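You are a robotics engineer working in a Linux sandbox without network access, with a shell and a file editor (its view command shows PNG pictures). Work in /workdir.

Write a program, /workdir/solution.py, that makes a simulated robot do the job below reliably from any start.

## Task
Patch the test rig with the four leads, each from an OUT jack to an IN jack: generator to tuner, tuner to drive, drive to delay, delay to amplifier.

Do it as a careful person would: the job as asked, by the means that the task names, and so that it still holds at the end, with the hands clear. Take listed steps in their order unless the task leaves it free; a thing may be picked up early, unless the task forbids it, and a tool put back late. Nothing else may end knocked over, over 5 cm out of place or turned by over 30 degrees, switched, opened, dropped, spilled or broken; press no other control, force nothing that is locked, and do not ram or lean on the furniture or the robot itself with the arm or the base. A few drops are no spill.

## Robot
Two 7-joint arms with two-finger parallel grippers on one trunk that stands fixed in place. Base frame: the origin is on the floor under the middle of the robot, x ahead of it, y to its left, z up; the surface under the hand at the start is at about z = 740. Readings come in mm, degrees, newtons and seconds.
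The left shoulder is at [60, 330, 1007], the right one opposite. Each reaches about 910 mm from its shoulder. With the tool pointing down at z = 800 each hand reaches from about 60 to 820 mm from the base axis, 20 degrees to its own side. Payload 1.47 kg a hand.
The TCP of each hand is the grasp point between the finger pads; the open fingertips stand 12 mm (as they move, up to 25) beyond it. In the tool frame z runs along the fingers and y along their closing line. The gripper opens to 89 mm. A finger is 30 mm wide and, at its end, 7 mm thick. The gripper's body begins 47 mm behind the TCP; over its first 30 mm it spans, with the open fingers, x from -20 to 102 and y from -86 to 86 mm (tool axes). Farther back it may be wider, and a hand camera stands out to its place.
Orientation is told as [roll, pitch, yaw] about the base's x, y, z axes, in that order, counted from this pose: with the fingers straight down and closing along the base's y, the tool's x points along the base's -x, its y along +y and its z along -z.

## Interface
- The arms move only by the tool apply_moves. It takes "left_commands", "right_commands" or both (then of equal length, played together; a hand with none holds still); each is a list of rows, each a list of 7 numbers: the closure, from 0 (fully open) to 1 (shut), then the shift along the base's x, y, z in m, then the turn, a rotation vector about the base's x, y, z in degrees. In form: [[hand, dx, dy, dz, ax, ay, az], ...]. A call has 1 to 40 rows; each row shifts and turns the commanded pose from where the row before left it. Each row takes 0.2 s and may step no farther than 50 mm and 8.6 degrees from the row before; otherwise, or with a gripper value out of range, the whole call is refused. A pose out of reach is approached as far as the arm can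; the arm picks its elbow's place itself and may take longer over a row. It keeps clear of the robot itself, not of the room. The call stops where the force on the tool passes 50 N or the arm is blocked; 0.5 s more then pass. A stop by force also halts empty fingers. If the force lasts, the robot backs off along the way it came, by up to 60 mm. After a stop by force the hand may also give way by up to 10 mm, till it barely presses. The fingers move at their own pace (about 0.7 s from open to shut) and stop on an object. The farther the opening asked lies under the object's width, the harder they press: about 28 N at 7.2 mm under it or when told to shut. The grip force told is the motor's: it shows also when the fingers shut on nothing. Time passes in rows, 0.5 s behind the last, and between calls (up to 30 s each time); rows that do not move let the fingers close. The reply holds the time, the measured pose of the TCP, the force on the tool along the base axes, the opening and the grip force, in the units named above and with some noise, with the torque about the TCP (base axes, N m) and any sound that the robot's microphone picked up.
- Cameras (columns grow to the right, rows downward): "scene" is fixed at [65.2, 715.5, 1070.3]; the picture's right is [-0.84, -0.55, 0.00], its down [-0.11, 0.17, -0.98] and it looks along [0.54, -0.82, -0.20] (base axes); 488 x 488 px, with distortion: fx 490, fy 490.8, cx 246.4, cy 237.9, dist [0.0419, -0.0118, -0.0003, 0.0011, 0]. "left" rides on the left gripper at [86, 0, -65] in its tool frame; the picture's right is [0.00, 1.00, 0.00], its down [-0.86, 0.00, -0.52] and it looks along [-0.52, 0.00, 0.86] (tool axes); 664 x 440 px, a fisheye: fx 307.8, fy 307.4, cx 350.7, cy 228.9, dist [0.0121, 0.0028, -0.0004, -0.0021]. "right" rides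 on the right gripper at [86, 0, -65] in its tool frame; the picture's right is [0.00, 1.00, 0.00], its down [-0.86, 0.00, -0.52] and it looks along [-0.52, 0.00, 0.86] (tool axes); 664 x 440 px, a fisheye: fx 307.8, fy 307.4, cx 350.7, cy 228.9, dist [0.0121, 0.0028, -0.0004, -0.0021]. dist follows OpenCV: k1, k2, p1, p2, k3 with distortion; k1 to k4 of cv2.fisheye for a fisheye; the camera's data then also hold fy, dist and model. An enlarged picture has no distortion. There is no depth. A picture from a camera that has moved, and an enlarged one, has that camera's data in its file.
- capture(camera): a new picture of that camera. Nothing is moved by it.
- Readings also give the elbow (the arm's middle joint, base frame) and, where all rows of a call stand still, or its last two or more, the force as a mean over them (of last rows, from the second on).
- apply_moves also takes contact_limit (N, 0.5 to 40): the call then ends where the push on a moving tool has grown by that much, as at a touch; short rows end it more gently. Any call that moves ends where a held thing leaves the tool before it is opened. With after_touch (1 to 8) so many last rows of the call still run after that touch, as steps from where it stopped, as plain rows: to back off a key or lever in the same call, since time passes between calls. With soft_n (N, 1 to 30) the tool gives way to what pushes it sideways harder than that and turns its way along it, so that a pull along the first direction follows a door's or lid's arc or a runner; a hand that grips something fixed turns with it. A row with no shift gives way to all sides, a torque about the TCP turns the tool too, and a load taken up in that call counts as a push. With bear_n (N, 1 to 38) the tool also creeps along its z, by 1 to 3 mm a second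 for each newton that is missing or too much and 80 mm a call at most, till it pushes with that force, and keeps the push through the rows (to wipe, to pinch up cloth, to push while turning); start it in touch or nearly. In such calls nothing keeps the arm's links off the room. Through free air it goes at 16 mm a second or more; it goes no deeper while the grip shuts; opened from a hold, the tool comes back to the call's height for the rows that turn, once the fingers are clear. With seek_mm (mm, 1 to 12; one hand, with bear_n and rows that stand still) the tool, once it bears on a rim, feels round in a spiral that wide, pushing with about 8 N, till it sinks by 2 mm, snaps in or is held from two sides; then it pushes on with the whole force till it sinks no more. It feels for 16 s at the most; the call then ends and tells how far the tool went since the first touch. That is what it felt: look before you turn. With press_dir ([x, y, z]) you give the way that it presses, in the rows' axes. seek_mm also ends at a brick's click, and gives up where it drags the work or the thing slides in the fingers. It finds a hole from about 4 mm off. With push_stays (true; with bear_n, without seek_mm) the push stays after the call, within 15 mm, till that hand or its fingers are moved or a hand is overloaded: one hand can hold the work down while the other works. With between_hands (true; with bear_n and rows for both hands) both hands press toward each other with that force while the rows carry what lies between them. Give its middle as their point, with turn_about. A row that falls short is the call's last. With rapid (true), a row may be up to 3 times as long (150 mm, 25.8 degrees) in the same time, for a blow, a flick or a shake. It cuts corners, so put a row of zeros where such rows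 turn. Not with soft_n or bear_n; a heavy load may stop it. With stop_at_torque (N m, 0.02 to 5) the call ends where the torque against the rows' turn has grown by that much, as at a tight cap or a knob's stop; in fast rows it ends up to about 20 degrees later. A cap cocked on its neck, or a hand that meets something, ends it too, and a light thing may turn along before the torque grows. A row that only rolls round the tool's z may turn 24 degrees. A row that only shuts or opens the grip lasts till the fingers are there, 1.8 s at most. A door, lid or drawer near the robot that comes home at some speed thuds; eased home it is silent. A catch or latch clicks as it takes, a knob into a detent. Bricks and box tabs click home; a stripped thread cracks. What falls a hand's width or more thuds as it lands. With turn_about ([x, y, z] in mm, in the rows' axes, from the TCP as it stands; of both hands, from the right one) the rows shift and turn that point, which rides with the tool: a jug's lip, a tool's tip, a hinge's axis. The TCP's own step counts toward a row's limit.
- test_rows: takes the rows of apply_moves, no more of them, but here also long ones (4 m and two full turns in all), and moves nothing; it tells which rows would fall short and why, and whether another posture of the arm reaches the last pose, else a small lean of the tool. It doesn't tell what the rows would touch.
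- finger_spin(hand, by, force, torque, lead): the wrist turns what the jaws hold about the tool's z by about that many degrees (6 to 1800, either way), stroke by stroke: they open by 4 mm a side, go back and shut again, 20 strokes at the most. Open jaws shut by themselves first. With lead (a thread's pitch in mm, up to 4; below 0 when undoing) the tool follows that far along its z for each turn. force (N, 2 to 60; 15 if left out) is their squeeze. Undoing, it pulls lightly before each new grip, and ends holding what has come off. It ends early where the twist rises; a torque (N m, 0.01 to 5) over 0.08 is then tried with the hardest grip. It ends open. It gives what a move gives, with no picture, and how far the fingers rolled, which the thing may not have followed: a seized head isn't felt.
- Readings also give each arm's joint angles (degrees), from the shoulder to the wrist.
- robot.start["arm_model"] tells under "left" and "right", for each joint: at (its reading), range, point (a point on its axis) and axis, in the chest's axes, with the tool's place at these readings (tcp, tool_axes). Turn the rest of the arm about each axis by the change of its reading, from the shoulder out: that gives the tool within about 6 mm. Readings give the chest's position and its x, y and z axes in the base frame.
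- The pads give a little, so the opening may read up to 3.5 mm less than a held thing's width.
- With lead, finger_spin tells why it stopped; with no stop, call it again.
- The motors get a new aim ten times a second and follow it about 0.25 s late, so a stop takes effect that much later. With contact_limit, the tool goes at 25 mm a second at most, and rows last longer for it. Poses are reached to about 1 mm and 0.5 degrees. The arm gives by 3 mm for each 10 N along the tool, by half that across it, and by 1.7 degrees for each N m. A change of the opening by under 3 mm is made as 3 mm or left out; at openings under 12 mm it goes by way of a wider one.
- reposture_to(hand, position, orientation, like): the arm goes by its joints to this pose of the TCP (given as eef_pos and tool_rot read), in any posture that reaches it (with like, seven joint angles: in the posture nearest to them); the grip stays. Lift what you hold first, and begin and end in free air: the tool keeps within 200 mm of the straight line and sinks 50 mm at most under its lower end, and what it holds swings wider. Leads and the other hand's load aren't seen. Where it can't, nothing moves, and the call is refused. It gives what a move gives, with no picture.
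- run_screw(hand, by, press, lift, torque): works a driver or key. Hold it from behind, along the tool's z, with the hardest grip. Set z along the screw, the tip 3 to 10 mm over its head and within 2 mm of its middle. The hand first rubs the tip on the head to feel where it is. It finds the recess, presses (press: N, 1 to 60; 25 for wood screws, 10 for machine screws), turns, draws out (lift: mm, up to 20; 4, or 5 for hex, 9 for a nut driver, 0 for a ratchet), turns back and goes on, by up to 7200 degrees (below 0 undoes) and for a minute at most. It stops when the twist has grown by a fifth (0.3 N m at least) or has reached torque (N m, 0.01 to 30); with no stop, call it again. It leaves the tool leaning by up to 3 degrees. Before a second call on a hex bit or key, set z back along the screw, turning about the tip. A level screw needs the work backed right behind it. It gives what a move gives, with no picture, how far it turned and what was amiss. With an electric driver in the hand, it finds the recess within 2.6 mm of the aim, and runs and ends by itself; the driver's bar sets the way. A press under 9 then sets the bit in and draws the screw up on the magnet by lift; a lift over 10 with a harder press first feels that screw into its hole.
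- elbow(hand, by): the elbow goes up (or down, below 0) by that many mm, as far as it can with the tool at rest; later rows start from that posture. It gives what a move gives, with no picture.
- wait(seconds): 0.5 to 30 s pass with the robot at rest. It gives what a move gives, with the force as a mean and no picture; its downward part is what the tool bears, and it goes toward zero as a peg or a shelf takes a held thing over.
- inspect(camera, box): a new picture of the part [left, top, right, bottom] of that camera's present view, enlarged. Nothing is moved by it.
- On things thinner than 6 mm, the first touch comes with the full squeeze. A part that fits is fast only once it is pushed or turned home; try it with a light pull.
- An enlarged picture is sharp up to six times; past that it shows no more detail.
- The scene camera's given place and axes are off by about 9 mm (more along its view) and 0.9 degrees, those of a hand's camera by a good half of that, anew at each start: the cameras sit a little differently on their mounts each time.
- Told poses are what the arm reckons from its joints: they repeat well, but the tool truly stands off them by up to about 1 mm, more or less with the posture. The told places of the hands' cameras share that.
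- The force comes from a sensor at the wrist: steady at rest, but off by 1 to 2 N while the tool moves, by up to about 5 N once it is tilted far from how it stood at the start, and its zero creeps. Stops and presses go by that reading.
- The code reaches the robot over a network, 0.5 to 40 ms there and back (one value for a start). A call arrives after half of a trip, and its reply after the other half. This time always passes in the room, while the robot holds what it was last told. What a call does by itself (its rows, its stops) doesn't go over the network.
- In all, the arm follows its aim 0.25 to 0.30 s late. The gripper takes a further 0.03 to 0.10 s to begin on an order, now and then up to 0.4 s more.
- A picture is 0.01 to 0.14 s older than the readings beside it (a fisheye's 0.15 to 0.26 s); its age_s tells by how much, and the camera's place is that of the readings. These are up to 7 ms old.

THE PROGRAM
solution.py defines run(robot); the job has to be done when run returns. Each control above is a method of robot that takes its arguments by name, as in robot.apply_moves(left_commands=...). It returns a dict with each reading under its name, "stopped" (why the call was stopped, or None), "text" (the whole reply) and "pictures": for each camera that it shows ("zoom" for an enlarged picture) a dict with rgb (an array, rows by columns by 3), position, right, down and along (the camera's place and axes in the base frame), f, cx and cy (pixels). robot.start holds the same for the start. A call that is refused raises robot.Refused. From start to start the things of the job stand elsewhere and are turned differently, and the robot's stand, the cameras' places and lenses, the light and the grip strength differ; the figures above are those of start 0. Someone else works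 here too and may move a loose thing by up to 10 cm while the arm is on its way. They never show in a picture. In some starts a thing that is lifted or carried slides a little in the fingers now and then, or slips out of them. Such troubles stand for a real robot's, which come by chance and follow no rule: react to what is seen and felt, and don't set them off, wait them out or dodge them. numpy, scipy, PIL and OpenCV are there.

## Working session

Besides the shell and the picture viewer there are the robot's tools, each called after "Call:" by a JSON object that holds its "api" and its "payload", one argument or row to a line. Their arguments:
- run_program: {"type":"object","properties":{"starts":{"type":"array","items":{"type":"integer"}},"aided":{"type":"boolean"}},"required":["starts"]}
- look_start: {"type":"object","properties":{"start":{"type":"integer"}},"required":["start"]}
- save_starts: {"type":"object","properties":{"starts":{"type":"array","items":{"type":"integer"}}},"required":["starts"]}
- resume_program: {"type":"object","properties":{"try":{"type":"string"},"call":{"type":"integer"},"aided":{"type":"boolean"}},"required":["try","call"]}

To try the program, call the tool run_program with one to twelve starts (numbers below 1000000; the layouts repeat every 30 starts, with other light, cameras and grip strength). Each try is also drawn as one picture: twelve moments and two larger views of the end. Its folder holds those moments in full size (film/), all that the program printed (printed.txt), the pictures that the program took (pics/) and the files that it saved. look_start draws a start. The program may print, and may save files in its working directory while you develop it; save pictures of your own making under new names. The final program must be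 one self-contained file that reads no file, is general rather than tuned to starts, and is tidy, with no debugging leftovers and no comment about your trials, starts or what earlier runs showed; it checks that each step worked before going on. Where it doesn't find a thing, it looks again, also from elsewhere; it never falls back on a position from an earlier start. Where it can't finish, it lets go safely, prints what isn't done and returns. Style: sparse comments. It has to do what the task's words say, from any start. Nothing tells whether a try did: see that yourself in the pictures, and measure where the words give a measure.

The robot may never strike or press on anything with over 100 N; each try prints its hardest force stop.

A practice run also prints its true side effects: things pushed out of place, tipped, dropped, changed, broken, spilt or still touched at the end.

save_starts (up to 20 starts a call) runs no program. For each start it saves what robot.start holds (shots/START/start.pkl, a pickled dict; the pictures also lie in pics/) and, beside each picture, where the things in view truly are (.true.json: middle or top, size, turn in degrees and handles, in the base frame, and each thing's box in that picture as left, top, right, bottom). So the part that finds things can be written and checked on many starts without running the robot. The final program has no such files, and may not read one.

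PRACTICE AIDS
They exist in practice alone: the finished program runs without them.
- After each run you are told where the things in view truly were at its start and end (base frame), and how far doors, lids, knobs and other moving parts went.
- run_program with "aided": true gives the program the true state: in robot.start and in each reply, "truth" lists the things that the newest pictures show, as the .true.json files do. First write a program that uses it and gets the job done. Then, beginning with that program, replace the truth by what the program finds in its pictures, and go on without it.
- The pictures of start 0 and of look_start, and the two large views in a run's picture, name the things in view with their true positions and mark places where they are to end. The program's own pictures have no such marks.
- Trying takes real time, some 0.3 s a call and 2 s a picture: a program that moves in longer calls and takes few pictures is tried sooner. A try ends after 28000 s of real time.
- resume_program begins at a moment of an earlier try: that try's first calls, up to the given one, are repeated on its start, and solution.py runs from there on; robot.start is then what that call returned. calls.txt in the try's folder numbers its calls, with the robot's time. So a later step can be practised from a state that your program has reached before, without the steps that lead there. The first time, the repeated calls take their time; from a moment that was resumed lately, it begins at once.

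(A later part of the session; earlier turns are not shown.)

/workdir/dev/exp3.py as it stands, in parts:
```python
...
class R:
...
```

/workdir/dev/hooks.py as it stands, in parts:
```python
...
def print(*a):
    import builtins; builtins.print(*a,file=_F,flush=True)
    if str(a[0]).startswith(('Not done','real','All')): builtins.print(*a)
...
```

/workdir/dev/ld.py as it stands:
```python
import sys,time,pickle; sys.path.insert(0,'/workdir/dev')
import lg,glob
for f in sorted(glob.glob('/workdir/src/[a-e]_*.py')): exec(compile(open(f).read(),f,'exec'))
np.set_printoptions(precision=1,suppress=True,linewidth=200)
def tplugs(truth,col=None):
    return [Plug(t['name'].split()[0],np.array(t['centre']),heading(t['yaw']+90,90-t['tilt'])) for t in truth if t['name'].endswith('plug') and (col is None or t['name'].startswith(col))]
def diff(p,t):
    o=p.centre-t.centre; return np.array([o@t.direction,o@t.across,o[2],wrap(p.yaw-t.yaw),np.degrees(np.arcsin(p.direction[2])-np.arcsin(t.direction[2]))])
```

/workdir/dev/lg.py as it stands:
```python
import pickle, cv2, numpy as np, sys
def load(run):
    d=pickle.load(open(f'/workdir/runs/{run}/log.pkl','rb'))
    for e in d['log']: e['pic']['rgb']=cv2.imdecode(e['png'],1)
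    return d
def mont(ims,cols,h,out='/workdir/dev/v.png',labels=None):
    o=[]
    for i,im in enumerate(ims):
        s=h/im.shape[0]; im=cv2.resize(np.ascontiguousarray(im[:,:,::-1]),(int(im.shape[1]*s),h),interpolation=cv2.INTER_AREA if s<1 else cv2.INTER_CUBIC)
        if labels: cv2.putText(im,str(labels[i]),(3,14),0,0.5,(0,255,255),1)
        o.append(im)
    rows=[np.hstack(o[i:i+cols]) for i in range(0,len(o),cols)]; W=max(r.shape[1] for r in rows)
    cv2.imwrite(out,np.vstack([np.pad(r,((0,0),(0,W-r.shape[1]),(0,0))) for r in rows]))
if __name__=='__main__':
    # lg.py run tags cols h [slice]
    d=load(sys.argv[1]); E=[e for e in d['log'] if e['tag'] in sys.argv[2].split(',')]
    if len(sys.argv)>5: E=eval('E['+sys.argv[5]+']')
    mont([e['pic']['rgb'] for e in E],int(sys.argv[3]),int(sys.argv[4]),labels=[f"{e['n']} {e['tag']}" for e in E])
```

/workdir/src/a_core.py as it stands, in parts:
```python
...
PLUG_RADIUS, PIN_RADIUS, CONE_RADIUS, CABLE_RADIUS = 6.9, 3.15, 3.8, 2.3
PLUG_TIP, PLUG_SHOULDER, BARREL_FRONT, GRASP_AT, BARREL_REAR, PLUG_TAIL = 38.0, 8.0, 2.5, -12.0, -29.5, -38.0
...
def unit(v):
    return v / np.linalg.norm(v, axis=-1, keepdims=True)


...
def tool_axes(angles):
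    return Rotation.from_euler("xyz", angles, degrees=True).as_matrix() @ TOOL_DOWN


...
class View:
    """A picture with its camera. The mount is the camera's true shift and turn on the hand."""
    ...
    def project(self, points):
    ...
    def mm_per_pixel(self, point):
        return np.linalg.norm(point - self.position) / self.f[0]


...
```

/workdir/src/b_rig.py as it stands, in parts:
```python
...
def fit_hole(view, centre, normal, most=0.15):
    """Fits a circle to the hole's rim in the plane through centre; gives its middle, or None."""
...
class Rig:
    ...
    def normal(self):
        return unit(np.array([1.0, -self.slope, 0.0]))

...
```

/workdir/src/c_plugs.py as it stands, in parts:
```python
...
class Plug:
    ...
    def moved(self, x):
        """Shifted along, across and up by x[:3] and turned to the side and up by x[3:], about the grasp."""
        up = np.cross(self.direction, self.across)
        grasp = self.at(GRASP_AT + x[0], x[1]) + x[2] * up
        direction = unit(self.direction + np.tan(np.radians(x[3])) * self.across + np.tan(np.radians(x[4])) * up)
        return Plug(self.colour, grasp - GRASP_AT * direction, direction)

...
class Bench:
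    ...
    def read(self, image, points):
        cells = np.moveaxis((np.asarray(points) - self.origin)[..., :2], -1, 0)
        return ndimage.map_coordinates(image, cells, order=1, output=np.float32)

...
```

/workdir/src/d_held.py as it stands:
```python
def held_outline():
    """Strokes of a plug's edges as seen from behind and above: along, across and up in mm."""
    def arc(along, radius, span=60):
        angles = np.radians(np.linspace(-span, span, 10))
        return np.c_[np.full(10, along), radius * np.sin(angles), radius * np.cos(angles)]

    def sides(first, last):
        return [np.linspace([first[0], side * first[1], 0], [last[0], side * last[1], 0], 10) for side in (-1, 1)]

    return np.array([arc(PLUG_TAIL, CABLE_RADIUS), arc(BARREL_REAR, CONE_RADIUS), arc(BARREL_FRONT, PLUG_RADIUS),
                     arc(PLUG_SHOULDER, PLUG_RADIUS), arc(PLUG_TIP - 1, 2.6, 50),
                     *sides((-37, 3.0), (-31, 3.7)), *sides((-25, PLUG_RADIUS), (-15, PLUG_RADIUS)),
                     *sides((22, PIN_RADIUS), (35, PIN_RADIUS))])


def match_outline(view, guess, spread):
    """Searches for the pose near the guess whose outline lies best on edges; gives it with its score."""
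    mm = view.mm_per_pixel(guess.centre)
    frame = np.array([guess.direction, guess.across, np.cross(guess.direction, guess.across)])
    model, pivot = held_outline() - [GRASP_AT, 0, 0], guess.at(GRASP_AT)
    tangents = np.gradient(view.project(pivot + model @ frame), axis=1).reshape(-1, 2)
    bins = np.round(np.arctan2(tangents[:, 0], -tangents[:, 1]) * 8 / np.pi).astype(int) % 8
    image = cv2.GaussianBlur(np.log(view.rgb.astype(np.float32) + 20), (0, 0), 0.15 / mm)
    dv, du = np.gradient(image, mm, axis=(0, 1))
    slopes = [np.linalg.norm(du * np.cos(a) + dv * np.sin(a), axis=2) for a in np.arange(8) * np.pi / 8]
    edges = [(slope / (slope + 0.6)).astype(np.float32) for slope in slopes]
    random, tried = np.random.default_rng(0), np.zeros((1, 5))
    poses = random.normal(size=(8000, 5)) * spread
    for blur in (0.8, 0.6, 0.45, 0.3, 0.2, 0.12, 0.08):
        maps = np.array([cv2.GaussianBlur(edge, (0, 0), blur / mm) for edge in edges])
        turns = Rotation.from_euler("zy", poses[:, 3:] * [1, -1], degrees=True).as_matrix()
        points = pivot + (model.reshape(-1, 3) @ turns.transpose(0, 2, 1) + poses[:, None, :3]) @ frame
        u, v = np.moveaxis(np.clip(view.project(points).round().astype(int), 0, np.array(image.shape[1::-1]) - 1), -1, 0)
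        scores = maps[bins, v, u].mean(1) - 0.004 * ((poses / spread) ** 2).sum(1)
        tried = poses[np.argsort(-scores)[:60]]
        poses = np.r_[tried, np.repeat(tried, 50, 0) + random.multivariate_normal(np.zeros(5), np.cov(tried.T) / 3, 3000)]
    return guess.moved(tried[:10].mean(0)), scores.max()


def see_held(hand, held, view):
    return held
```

View /workdir/dev/v.png

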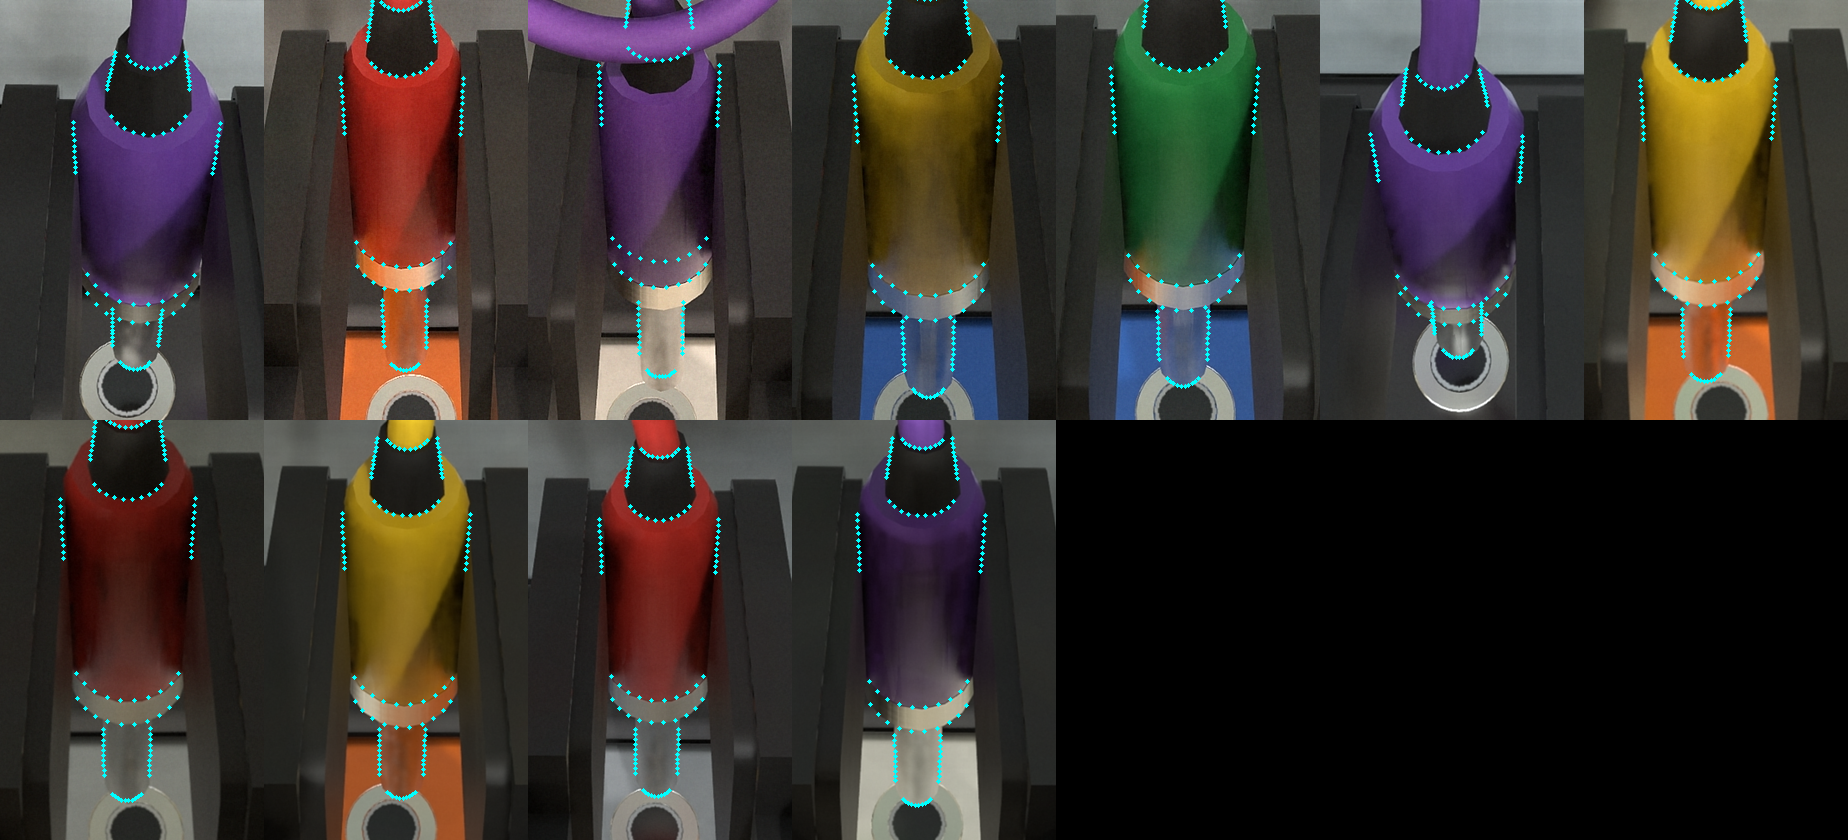

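```bash
cd /workdir && python3 - <<'E'
s=open('/workdir/src/d_held.py').read()
a=s.index("def match_outline"); b=s.index("def see_held")
s=s[:a]+'''def match_outline(view, guess, spread):
    """Searches for the pose near the guess whose outline lies best on edges; gives it with its score."""
    mm = view.mm_per_pixel(guess.centre)
    frame = np.array([guess.direction, guess.across, np.cross(guess.direction, guess.across)])
    model = held_outline() - [GRASP_AT, 0, 0]

    def drawn(poses):
        turns = Rotation.from_euler("yz", poses[:, [4, 3]] * [-1, 1], degrees=True).as_matrix()
        return view.project(guess.at(GRASP_AT) + (model.reshape(-1, 3) @ turns.transpose(0, 2, 1) + poses[:, None, :3]) @ frame)

    pixels = drawn(np.zeros((1, 5)))
    normals = unit(np.gradient(pixels.reshape(len(model), -1, 2), axis=1).reshape(-1, 2)[:, ::-1] * [-1, 1])
    bins = np.round(np.arctan2(normals[:, 1], normals[:, 0]) * 8 / np.pi).astype(int) % 8
    shifts = mm * ((drawn(np.eye(5)) - pixels) * normals).sum(2)
    image = cv2.GaussianBlur(np.log(view.rgb.astype(np.float32) + 20), (0, 0), 0.15 / mm)
    dv, du = np.gradient(image, mm, axis=(0, 1))
    slopes = [np.linalg.norm(du * np.cos(a) + dv * np.sin(a), axis=2) for a in np.arange(8) * np.pi / 8]
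    edges = [(slope / (slope + 0.6)).astype(np.float32) for slope in slopes]
    random = np.random.default_rng(0)
    poses = random.normal(size=(int(1500 * spread[4]) + 2000, 5)) * spread
    for blur, keep in ((0.45, 400), (0.35, 150), (0.25, 60), (0.15, 30), (0.1, 20), (0.07, 10)):
        maps = np.array([cv2.GaussianBlur(edge, (0, 0), blur / mm) for edge in edges])
        u, v = np.moveaxis(np.clip(drawn(poses).round().astype(int), 0, np.array(image.shape[1::-1]) - 1), -1, 0)
        scores = maps[bins, v, u].mean(1) - 0.004 * ((poses / spread) ** 2).sum(1)
        best = poses[np.argsort(-scores)[:keep]]
        steps = np.linalg.inv(5 * shifts @ shifts.T / len(bins) / blur ** 2 + np.diag(9 / spread ** 2))
        poses = np.r_[best, np.repeat(best, 3000 // keep, 0) + random.multivariate_normal(np.zeros(5), steps, 3000 // keep * keep)]
    return guess.moved(best.mean(0)), scores.max()


'''+s[b:]
s=s.replace("*sides((-25, PLUG_RADIUS), (-15, PLUG_RADIUS))","*sides((-29, 5.2), (-26, 6.6))")
open('/workdir/src/d_held.py','w').write(s)
E
cat > dev/t8.py <<'E'
exec(open('/workdir/dev/ld.py').read())
ims=[];R=[]
TIGHT=np.array([1.,.6,.5,1.5,.7]); WIDE=np.array([3,.7,2.5,2,5.])
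for run in sys.argv[1].split(','):
    d=lg.load(run); sh={3:50,15:-100}.get(int(run.split('start')[1])%30,0)
    for e in d['log']:
        if 'held' not in e: continue
        v=View(e['pic'],d['mount'][e['hand']]); h=e['hand']; P=np.array(e['read'][h+'_eef_pos']); A=tool_axes(e['read'][h+'_tool_rot'])
        g=Plug(e['held'][0],P+A@e['held'][1],A@e['held'][2]); t=min(tplugs(e['truth'],g.colour),key=lambda t:np.linalg.norm(t.centre-g.centre))
        t0=time.time(); p,s=match_outline(v,g,TIGHT); p2,s2=match_outline(v,g,WIDE); t1=time.time()-t0
        g3=g.moved([2,0,3,0,6]); p3,s3=match_outline(v,g3,WIDE)
        rig=Rig(*d['rig'][h]); J=rig.at(g.centre[1]); ho=fit_hole(v,J,rig.normal); ho=J if ho is None else ho
        ty=np.array([220,130,90,22,-18,-86,-126,-208])+sh; th=np.array([700,ty[np.abs(ty-J[1]).argmin()],788]); tr=t.at(38)-th
        er=[q.at(38)-ho-tr for q in(g,p,p2,p3)]; R.append(er)
        if len(sys.argv)>2 or np.abs(np.array(er)[1:,1:]).max()>1.6: print(run[4:],e['n'],h[0],g.colour[0],'N',er[0],'T',er[1],f'{s:.2f}','W',er[2],f'{s2:.2f}','off',er[3],f'{s3:.2f}','tilt',90-np.degrees(np.arcsin(t.direction[2])),'Wrise %.1f'%np.degrees(np.arcsin(p2.direction[2])),t.centre-g.centre,p2.centre-g.centre)
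        im=v.rgb.copy(); fr=np.array([p2.direction,p2.across,np.cross(p2.direction,p2.across)])
        for u in v.project(p2.centre+held_outline()@fr).reshape(-1,2): cv2.circle(im,tuple(u.astype(int)),2,(0,255,255),-1)
        if s2-s>.07: ims.append(im[:500,150:-150])
with np.printoptions(precision=2): print(t1,'\n',np.median(R,0),'\n',1.48*np.median(np.abs(R-np.median(R,0)),0))
if ims: lg.mont(ims[:12],6,420)
E
python3 dev/t8.py 014_start3,014_start5,014_start12,014_start15
```

```text
start3 376 l p N [-0.4 -2.   0.5] T [ 0.2 -2.5  0.3] 0.48 W [ 1.2 -2.5 -0.2] 0.49 off [ 1.3 -2.5 -0.2] 0.48 tilt 90.0 Wrise 0.2 [2.9 1.  0.5] [ 1.7 -0.5 -0.7]
start12 227 r g N [-0.4 -0.2  4.6] T [-3.6 -1.1  5. ] 0.40 W [-3.3 -1.   9.2] 0.55 off [-3.2 -1.   9.2] 0.54 tilt 96.0 Wrise 5.5 [-0.9  0.3  0.1] [-2.7 -0.8  1.2]
start15 292 r g N [-0.4 -1.5  1.7] T [-1.  -0.7  3.3] 0.53 W [ 1.1 -0.7  3.3] 0.60 off [ 1.2 -0.7  3.3] 0.61 tilt 93.0 Wrise 3.0 [ 1.4 -0.4  0.9] [ 1.6  1.  -0.5]
start15 344 r p N [-1.5 -0.9  1.5] T [-1.2 -0.3  2. ] 0.63 W [-0.2 -0.3  1.9] 0.64 off [-0.1 -0.2  1.8] 0.63 tilt 91.0 Wrise 1.2 [ 2.2 -0.6 -0.2] [ 1.3  0.9 -0.3]
1.0293583869934082 
 [[ 0.12 -0.41 -0.14]
 [ 0.28 -0.39  0.01]
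 [ 0.98 -0.38 -0.17]
 [ 1.04 -0.38 -0.21]] 
 [[0.86 0.72 0.76]
 [0.61 0.34 0.59]
 [0.92 0.37 0.79]
 [1.18 0.36 0.76]]
```

View /workdir/dev/v.png

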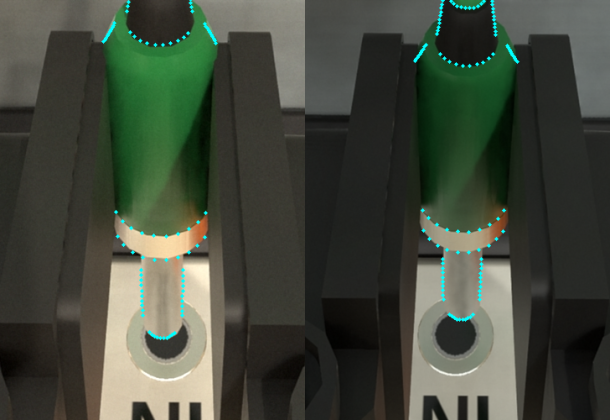

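```bash
cd /workdir && ls && cat build.sh && wc -l src/*.py dev/*.py
```

```text
build.sh
dev
pics
runs
shots
solution.py
src
start0
trace.txt
#!/bin/sh
# build.sh [final]
cd /workdir; if [ "$1" = final ]; then cat src/[a-e]_*.py > solution.py; else cat src/[a-e]_*.py dev/hooks.py > solution.py; fi; python3 -m pyflakes solution.py 2>/dev/null; python3 -c "import solution"
  238 src/a_core.py
  226 src/b_rig.py
  145 src/c_plugs.py
   49 src/d_held.py
  384 src/e_job.py
   49 dev/base.py
   12 dev/camtool.py
   27 dev/col.py
   53 dev/exp1.py
   19 dev/exp2.py
   20 dev/exp3.py
   46 dev/geo.py
   66 dev/hooks.py
   11 dev/layouts.py
    8 dev/ld.py
   18 dev/lg.py
   11 dev/mk.py
   17 dev/mont.py
   22 dev/prof.py
   26 dev/t1.py
   58 dev/t2.py
   40 dev/t3.py
   18 dev/t4.py
   12 dev/t5.py
   19 dev/t6.py
   13 dev/t7.py
   20 dev/t8.py
 1627 total
```

```bash
cd /workdir && cat src/a_core.py src/b_rig.py
```

```text
"""Patches the test rig: generator > tuner > drive > delay > amplifier."""
import itertools
from dataclasses import dataclass

import cv2
import numpy as np
from scipy import ndimage
from scipy.optimize import least_squares, linear_sum_assignment
from scipy.spatial.distance import cdist
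from scipy.spatial.transform import Rotation

CHAIN = ("generator", "tuner", "drive", "delay", "amplifier")
# Each lead's hue, how far that may be off, and its saturation.
COLOURS = {"red": (2, 11, 0.74), "yellow": (50, 12, 0.76), "green": (134, 30, 0.59), "purple": (272, 28, 0.5)}
UP = np.array([0.0, 0.0, 1.0])
BENCH = 740.0

# Sizes in mm. Places on a plug are counted from its middle toward its tip.
JACK_HEIGHT, JACK_PITCH, HOLE_RADIUS, BOARD_DEPTH = 48.0, 40.0, 3.5, 15.0
PEDAL_HEIGHT, AMPLIFIER_HEIGHT = 95.0, 215.0
PLUG_RADIUS, PIN_RADIUS, CONE_RADIUS, CABLE_RADIUS = 6.9, 3.15, 3.8, 2.3
PLUG_TIP, PLUG_SHOULDER, BARREL_FRONT, GRASP_AT, BARREL_REAR, PLUG_TAIL = 38.0, 8.0, 2.5, -12.0, -29.5, -38.0

# The gripper and its camera, in the tool frame.
TOOL_DOWN = np.diag([-1.0, 1.0, -1.0])
FULL_OPENING, FINGER_HALF_WIDTH, FINGER_LENGTH = 89.0, 15.0, 25.2
FINGER_CORNER = np.array([15.0, 51.8, 10.5])
CAMERA_PLACE = np.array([86.0, 0.0, -65.0])
CAMERA_AXES = np.array([[0.0, -0.8557, -0.5175], [1.0, 0.0, 0.0], [0.0, -0.5175, 0.8557]])
PITCH, AMPLIFIER_PITCH = -10.0, -22.0
CLEAR_HEIGHT, HOVER = BENCH + 140, 60.0
GRIPPER_CORNERS = np.array([(x, side * y, z) for side in (-1, 1) for x, y, z in (
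    (-15, 18, 25), (15, 18, 25), (-20, 70, -47), (102, 70, -47), (-56, 35, -85), (102, 50, -85))], float)
PLUG_OPENING, CABLE_OPENING, FINGER_ROOM, CARRY_FORCE = 20.0, 14.0, 8.0, 10.0

# How far a plug may be off a first guess: along, across and up in mm, to the side and up in degrees.
LYING = np.array([5.0, 5.0, 0.05, 8.0, 0.1])
SEATED = np.array([6.0, 1.5, 0.1, 2.0, 0.3])


class Setback(Exception):
    """A step did not work; it can be tried again."""


def unit(v):
    return v / np.linalg.norm(v, axis=-1, keepdims=True)


def heading(yaw, rise=0.0):
    a, b = np.radians([yaw, rise])
    return np.array([np.cos(a) * np.cos(b), np.sin(a) * np.cos(b), np.sin(b)])


def wrap(angle):
    return (angle + 180.0) % 360.0 - 180.0


def tool_axes(angles):
    return Rotation.from_euler("xyz", angles, degrees=True).as_matrix() @ TOOL_DOWN


def disc(radius):
    span = np.arange(-int(radius), int(radius) + 1)
    return (np.hypot(span[:, None], span[None]) <= radius).astype(np.uint8)


class View:
    """A picture with its camera. The mount is the camera's true shift and turn on the hand."""

    def __init__(self, picture, mount=None):
        self.picture = picture
        self.rgb = picture.get("rgb")
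        self.f = np.array([picture["f"], picture.get("fy", picture["f"])])
        self.centre = np.array([picture["cx"], picture["cy"]])
        self.fisheye = picture["dist"] if picture.get("model") == "fisheye" else None
        self.position = np.array(picture["position"], float)
        self.axes = np.stack([picture["right"], picture["down"], picture["along"]], 1)
        if mount is not None:
            self.position = self.position + self.axes @ mount[:3]
            self.axes = self.axes @ Rotation.from_rotvec(mount[3:], degrees=True).as_matrix()

    def _bend(self, angle):
        return np.polyval([*self.fisheye[::-1], 1.0], angle ** 2)

    def project(self, points):
        local = (np.asarray(points, float) - self.position) @ self.axes
        if self.fisheye is None:
            scale = 1.0 / np.maximum(local[..., 2], 1e-3)
        else:
            radius = np.hypot(local[..., 0], local[..., 1]) + 1e-9
            angle = np.arctan2(radius, local[..., 2])
            scale = angle * self._bend(angle) / radius
        return local[..., :2] * scale[..., None] * self.f + self.centre

    def ray(self, pixels):
        flat = (np.asarray(pixels, float) - self.centre) / self.f
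        depth = np.ones(flat.shape[:-1])
        if self.fisheye is not None:
            angle = radius = np.linalg.norm(flat, axis=-1) + 1e-9
            for _ in range(6):
                angle = radius / self._bend(angle)
            depth = radius / np.tan(angle)
        return unit(np.concatenate([flat, depth[..., None]], -1) @ self.axes.T)

    def hit(self, pixels, point, normal):
        ray = self.ray(pixels)
        return self.position + ray * ((point - self.position) @ normal / (ray @ normal))[..., None]

    def shows(self, points):
        pixels = self.project(points)
        return np.all((pixels >= 1) & (pixels <= np.array(self.rgb.shape[1::-1]) - 2), -1)

    def sample(self, image, points):
        """The image's values at a two-dimensional array of points."""
        pixels = self.project(points).astype(np.float32)
        return cv2.remap(image, pixels, None, cv2.INTER_LINEAR, borderMode=cv2.BORDER_REPLICATE)

    def mm_per_pixel(self, point):
        return np.linalg.norm(point - self.position) / self.f[0]


class Hand:
    def __init__(self, robot, name):
        self.robot, self.name = robot, name
        self.side = 1 if name == "left" else -1
        self.reply = robot.start
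        self.lens = robot.start["pictures"][name]
        self.opening = FULL_OPENING
        self.mount = np.zeros(6)
        self.rig = None

    def reading(self, what):
        return np.array(self.reply[f"{self.name}_{what}"], float)

    @property
    def position(self):
        return self.reading("eef_pos")

    @property
    def angles(self):
        roll, pitch, yaw = self.reading("tool_rot")
        return np.array([roll, pitch, self.unwound(yaw)])

    @property
    def axes(self):
        return tool_axes(self.angles)

    @property
    def width(self):
        return float(self.reading("grip_width"))

    def unwound(self, yaw):
        """The wrist turns far one way and little the other; this is the yaw within its range."""
        return wrap(yaw - 105 * self.side) + 105 * self.side

    def rows(self, path, step=45.0, turn=8.0):
        closure = 1.0 - self.opening / FULL_OPENING
        rows, place, angles = [], self.position, self.angles
        for goal, goal_angles in path:
            goal_angles = angles if goal_angles is None else np.array(goal_angles, float)
            count = int(max(np.linalg.norm(goal - place) / step, np.abs(goal_angles - angles).sum() / turn)) + 1
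            frames = [tool_axes(a) for a in np.linspace(angles, goal_angles, count + 1)]
            for before, after in zip(frames, frames[1:]):
                spin = Rotation.from_matrix(after @ before.T).as_rotvec(degrees=True)
                rows.append([closure, *((goal - place) / count / 1000).tolist(), *spin.tolist()])
            place, angles = np.array(goal, float), goal_angles
        return rows

    def still(self, count):
        return [[1.0 - self.opening / FULL_OPENING] + [0.0] * 6] * count

    def play(self, rows, **options):
        """Plays the rows; tells whether they ran to their end."""
        for first in range(0, len(rows), 40):
            self.reply = self.robot.apply_moves(**{f"{self.name}_commands": rows[first:first + 40]}, **options)
            if self.reply["stopped"]:
                return False
        return True

    def follow(self, path, step=45.0, **options):
        """Goes through poses (place, angles or None) where nothing should be in the way."""
        place, angles = path[-1]
        for poses in (path, path[-1:]):
            if not self.play(self.rows(poses, step) + self.still(2), **options):
                break
            turned = 0.0 if angles is None else np.abs(self.angles - angles).max()
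            if np.linalg.norm(self.position - place) < 3 and turned < 2:
                return
        raise Setback(f"the {self.name} hand did not get to {np.round(place)}: {self.reply['stopped'] or 'out of reach'}")

    def move(self, place, angles=None, step=45.0, **options):
        self.follow([(np.array(place, float), angles)], step, **options)

    def feel(self, place, limit, step=2.5):
        """Moves slowly toward the place; tells whether it touched something."""
        return not self.play(self.rows([(place, None)], step), contact_limit=limit)

    def reaches(self, path):
        rows = self.rows(path, 150.0, 45.0)
        return len(rows) <= 40 and "fall short" not in self.robot.test_rows(**{f"{self.name}_commands": rows})["text"]

    def set_opening(self, opening):
        self.opening = opening
        self.play(self.still(4))

    def nominal_picture(self, place, axes):
        right, down, along = (axes @ CAMERA_AXES).T
        return dict(self.lens, position=place + axes @ CAMERA_PLACE, right=right, down=down, along=along)

    def look(self):
        return View(self.robot.capture(camera=self.name)["pictures"][self.name], self.mount)

    def zoom(self, point, half):
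        """An enlarged picture round the point; half is half its width in pixels of the plain picture."""
        pixel = View(self.nominal_picture(self.position, self.axes), self.mount).project(point)
        u, v = np.clip(pixel, half, np.array(self.lens["rgb"].shape[1::-1]) - 1 - half).astype(int).tolist()
        reply = self.robot.inspect(camera=self.name, box=[u - half, v - half, u + half, v + half])
        return View(reply["pictures"]["zoom"], self.mount)

    def rise(self, height):
        for _ in range(3):
            if self.position[2] < height - 5:
                self.play(self.rows([(np.array([*self.position[:2], height]), None)], 25.0))
        if self.position[2] < height - 20:
            raise Setback(f"the {self.name} hand cannot rise")

    def travel(self, place, angles):
        """Goes to a pose by way of a height that is clear of the plugs and pedals."""
        self.rise(CLEAR_HEIGHT)
        over = [(np.array([*place[:2], CLEAR_HEIGHT]), angles)] if place[2] < CLEAR_HEIGHT else []
        self.follow(over + [(np.array(place, float), angles)])

    def park(self):
        place = np.array([420.0, 350.0 * self.side, BENCH + 260])
        if np.linalg.norm(self.position - place) > 15:
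            self.travel(place, (0, 0, 0))


def edge_index(profiles, sigma):
    """Where each row rises most steeply, to a fraction of a sample, and how steeply."""
    slope = ndimage.gaussian_filter1d(profiles, sigma, axis=1, order=1, mode="nearest")
    rows, best = np.arange(len(slope)), slope[:, 1:-1].argmax(1) + 1
    before, peak, after = slope[rows, best - 1], slope[rows, best], slope[rows, best + 1]
    return best + np.clip(0.5 * (before - after) / (before - 2 * peak + after - 1e-9), -1, 1), peak


def finger_corner(view, side):
    """The pixel of the outer corner of a fingertip that stands dark against the bench."""
    grey = cv2.GaussianBlur(view.rgb.max(2).astype(np.float32), (0, 0), 1.2)
    _, dark = cv2.threshold((40 * np.log(grey + 10)).astype(np.uint8), 0, 1, cv2.THRESH_BINARY_INV + cv2.THRESH_OTSU)
    mm = view.f[0] / 110
    count, labels, stats, _ = cv2.connectedComponentsWithStats(cv2.morphologyEx(dark, cv2.MORPH_OPEN, disc(0.7 * mm)))
    if count < 2:
        return None
    best = 1 + stats[1:, cv2.CC_STAT_AREA].argmax()
    finger, top = labels == best, stats[best, cv2.CC_STAT_TOP]
    if not 12 < top < len(grey) - 8 * mm:
        return None
    end = np.flatnonzero(finger[top + 8])
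    rows = np.arange(int(top + 1.5 * mm), int(top + 7 * mm))
    outer = np.array([np.flatnonzero(finger[v])[0 if side < 0 else -1] if finger[v].any() else 0 for v in rows])
    if not 3.5 * mm < len(end) < 10 * mm or outer.min() < 12 or outer.max() > grey.shape[1] - 12:
        return None
    columns = np.arange(int(end.mean() - 1.5 * mm), int(end.mean() + 1.5 * mm))
    v = top - 10 + np.median(edge_index(-grey[top - 10:top + 10, columns].T, 1.5)[0])
    across = outer[:, None] + side * (np.arange(20) - 10)
    edge = outer + side * (edge_index(grey[rows[:, None], across], 1.5)[0] - 10)
    line = least_squares(lambda x: x[0] + x[1] * (rows - v) - edge, [edge[0], 0.6 * side], loss="cauchy", f_scale=0.5)
    return np.array([line.x[0], v]) if 0.4 < side * line.x[1] < 0.9 else None


def ring_score(patch, mm):
    """High where a dark spot of a hole's size has a brighter ring all round; mm is pixels per mm."""
    image = np.log(patch + 15)
    dy, dx = np.mgrid[-int(6 * mm):int(6 * mm) + 1, -int(6 * mm):int(6 * mm) + 1] / mm
    band = (np.hypot(dx, dy) > 4.2) & (np.hypot(dx, dy) < 5.6)
    sectors = [band & (np.cos(np.arctan2(dy, dx) - k * np.pi / 4) > 0.92) for k in range(8)]
    ring = np.min([cv2.filter2D(image, -1, (s / s.sum()).astype(np.float32)) for s in sectors], 0)
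    return cv2.GaussianBlur(ring - cv2.dilate(image, disc(1.9 * mm)), (0, 0), 0.5 * mm)


def fit_hole(view, centre, normal, most=0.15):
    """Fits a circle to the hole's rim in the plane through centre; gives its middle, or None."""
    grey, across = view.rgb.astype(np.float32).mean(2), np.cross(UP, normal)
    angles = np.linspace(0, 2 * np.pi, 72, endpoint=False)
    spokes = np.cos(angles)[:, None] * across + np.sin(angles)[:, None] * UP
    radius = HOLE_RADIUS
    for _ in range(3):
        radii = np.arange(0.5 * radius, 1.45 * radius, 0.04)
        profiles = view.sample(grey, centre + spokes[:, None] * radii[:, None])
        rim = radii[0] + 0.04 * edge_index(np.log(profiles + 15), 3)[0]
        fit = least_squares(lambda x: x[0] * np.cos(angles) + x[1] * np.sin(angles) + x[2] - rim,
                            [0, 0, radius], loss="cauchy", f_scale=0.1)
        centre, radius = centre + fit.x[0] * across + fit.x[1] * UP, fit.x[2]
        if not 2.6 < radius < 4.5:
            return None
    return centre if np.median(np.abs(fit.fun)) < most else None


def find_holes(view, face_x):
    """The jacks in the picture, as points at a jack's height."""
    normal = np.array([1.0, 0.0, 0.0])
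    ys, zs = np.meshgrid(view.position[1] + np.arange(-220, 220, 0.5), BENCH + JACK_HEIGHT + np.arange(-30, 30, 0.5))
    grid = np.stack([np.full_like(ys, face_x), ys, zs], -1)
    score = ring_score(view.sample(view.rgb.astype(np.float32).mean(2), grid), 2)
    score *= ndimage.binary_erosion(view.shows(grid), iterations=13)
    peaks = grid[(score == ndimage.maximum_filter(score, 21)) & (score > 0.2)]
    holes = [fit_hole(view, peak, normal) for peak in peaks]
    return [view.hit(view.project(h), (BENCH + JACK_HEIGHT) * UP, UP) for h in holes if h is not None]


@dataclass
class Rig:
    """The line of the jacks, as one hand sees it."""
    x: float
    slope: float
    z: float

    @property
    def normal(self):
        return unit(np.array([1.0, -self.slope, 0.0]))

    @property
    def yaw(self):
        return -np.degrees(np.arctan(self.slope))

    def at(self, y):
        return np.array([self.x + self.slope * y, y, self.z])

    def distance(self, points):
        return (self.at(0.0) - points) @ self.normal


def group_by_y(sightings, gap=14.0):
    groups = []
    for sighting in sorted(sightings, key=lambda s: s[1][1]):
        if groups and sighting[1][1] - groups[-1][-1][1][1] < gap:
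            groups[-1].append(sighting)
        else:
            groups.append([sighting])
    return groups


def calibrate(hand, corners, sightings):
    """Solves for the camera's mount and the line of the jacks from fingertips and jacks seen."""
    groups = group_by_y(sightings)
    seen = [(k, view.picture, view.project(hole)) for k, group in enumerate(groups) for view, hole in group]

    def errors(x):
        mount, rig, ys = x[:6], Rig(x[6], x[7] / 100, x[8]), x[9:]
        out = [mount[:3] / 8, mount[3:] / 0.4, [x[7] / 10, (rig.z - BENCH - JACK_HEIGHT) / 3]]
        for picture, pixel, side in corners:
            view, corner = View(picture, mount), FINGER_CORNER * [1, side, 1]
            out.append((view.project(corner) - pixel) * view.mm_per_pixel(corner) / 0.1)
        for k, picture, pixel in seen:
            view, jack = View(picture, mount), rig.at(ys[k])
            out.append((view.project(jack) - pixel) * view.mm_per_pixel(jack) / 0.2)
        return np.concatenate(out)

    first = [*hand.mount, np.median([s[1][0] for s in sightings]), 0, BENCH + JACK_HEIGHT, *[g[0][1][1] for g in groups]]
    x = least_squares(errors, first, loss="soft_l1").x
    hand.mount, hand.rig = x[:6], Rig(x[6], x[7] / 100, x[8])


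def see_fingers(hand):
    """Finds the fingertips in the hand's own camera, which fixes where that camera sits."""
    hand.opening = FULL_OPENING
    for place, pitch in (([350, 200, 120], 5), ([300, 120, 140], 12), ([330, 280, 150], 8), ([480, 200, 260], -50)):
        hand.move([place[0], place[1] * hand.side, BENCH + place[2]], (0, pitch, 0))
        corners = []
        for side in (-1, 1):
            view = hand.zoom(hand.position + hand.axes @ (FINGER_CORNER * [1, side, 1]), 55)
            in_tool = hand.nominal_picture(np.zeros(3), np.eye(3))
            picture = dict(view.picture, **{key: in_tool[key] for key in ("position", "right", "down", "along")})
            corners.append((picture, finger_corner(view, side), side))
        if all(pixel is not None for _, pixel, _ in corners):
            fit = least_squares(lambda t: np.concatenate([
                View(picture, np.r_[t, 0, 0, 0]).project(FINGER_CORNER * [1, side, 1]) - pixel
                for picture, pixel, side in corners]), np.zeros(3))
            if np.abs(fit.fun).max() < 30 and np.linalg.norm(fit.x) < 30:
                hand.mount = np.r_[fit.x, 0, 0, 0]
                return corners
    raise Setback(f"the {hand.name} camera did not find its fingertips")


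def sweep_rig(hand, shift):
    """Pictures of the rig's front from a few places; gives (view, jack) pairs."""
    views = []
    for x, y, z in ((480, 130, 215), (560, 0, 140), (560, 120, 150), (560, 240, 140)):
        place = np.array([x + shift[0], (y + shift[1]) * hand.side, BENCH + z + shift[2]])
        hand.move(place, (0, -35, 0))
        views.append(hand.zoom(place + 100 * hand.axes @ CAMERA_AXES[:, 2] + hand.axes @ CAMERA_PLACE, 165))
    rough = [hole[0] for view in views for hole in find_holes(view, views[1].position[0] + 250)]
    if len(rough) < 3:
        return []
    face_x = np.median(rough)
    return [(view, hole) for view in views for hole in find_holes(view, face_x) if abs(hole[0] - face_x) < 25]


def read_face(view, jack, normal):
    """The paint round a jack and the width of the word above it."""
    rgb, across = view.rgb.astype(np.float32), np.cross(UP, normal)
    spots = np.array([[(y, z) for y in (-11, -9.5, 9.5, 11)] for z in (-4, -2, 0, 2, 4)], float)
    paint = np.median(view.sample(rgb, jack + spots[..., :1] * across + spots[..., 1:] * UP).reshape(-1, 3), 0)
    ys, zs = np.meshgrid(np.arange(-13, 13, 0.25), np.arange(11, 17, 0.25))
    ink = np.abs(view.sample(rgb, jack + ys[..., None] * across + zs[..., None] * UP) - paint).sum(2)
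    columns = np.flatnonzero((ink > 0.55 * np.percentile(ink, 97)).mean(0) > 0.12)
    return paint, 0.25 * np.ptp(columns) if len(columns) else 0.0


def name_jacks(found):
    """From (y, paint, word width) of each jack to {(device, "IN" or "OUT"): y}."""
    jacks = {}
    for y, paint, word in found:
        red, _, blue = paint / paint.sum()
        partner = [w for other, _, w in found if abs(abs(other - y) - JACK_PITCH) < 5]
        way = "OUT" if word > (partner[0] if partner else 18.0) else "IN"
        if not partner:
            device = "generator" if way == "OUT" else "amplifier"
        else:
            device = "tuner" if red > 0.5 else "drive" if blue > 0.45 else "delay"
        if (device, way) in jacks:
            return {}
        jacks[device, way] = y
    return jacks


def survey(hands):
    """Calibrates both cameras and gives the four links as pairs of jacks' y: (OUT, IN)."""
    corners, sightings = {}, {hand: [] for hand in hands}
    for shift in ((0, 0, 0), (10, 60, 25), (-40, 130, 10), (20, -30, 50)):
        for hand in hands:
            if hand not in corners:
                corners[hand] = see_fingers(hand)
            sightings[hand] += sweep_rig(hand, shift)
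            hand.park()
        everything = []
        for hand in hands:
            if len(sightings[hand]) >= 5:
                calibrate(hand, corners[hand], sightings[hand])
                for old, hole in sightings[hand]:
                    view = View(old.picture, hand.mount)
                    jack = view.hit(old.project(hole), hand.rig.at(0.0), hand.rig.normal)
                    if abs(jack[2] - hand.rig.z) < 2:
                        everything.append((view, jack, hand.rig.normal))
        found = []
        for group in group_by_y(everything):
            squarest = min(group, key=lambda s: abs(s[0].position[1] - s[1][1]) + 0.3 * (s[0].position[2] - s[1][2]))
            found.append((np.median([s[1][1] for s in group]), *read_face(*squarest)))
        jacks = name_jacks(found)
        wanted = [((a, "OUT"), (b, "IN")) for a, b in zip(CHAIN, CHAIN[1:])]
        if all(hand.rig for hand in hands) and all(end in jacks for link in wanted for end in link):
            return [[Jack(" ".join(end), jacks[end]) for end in link] for link in wanted]
    raise Setback("the jacks were not all found")


@dataclass(eq=False)
class Jack:
    name: str
    y: float
    colour: str = None
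    home: bool = False
```

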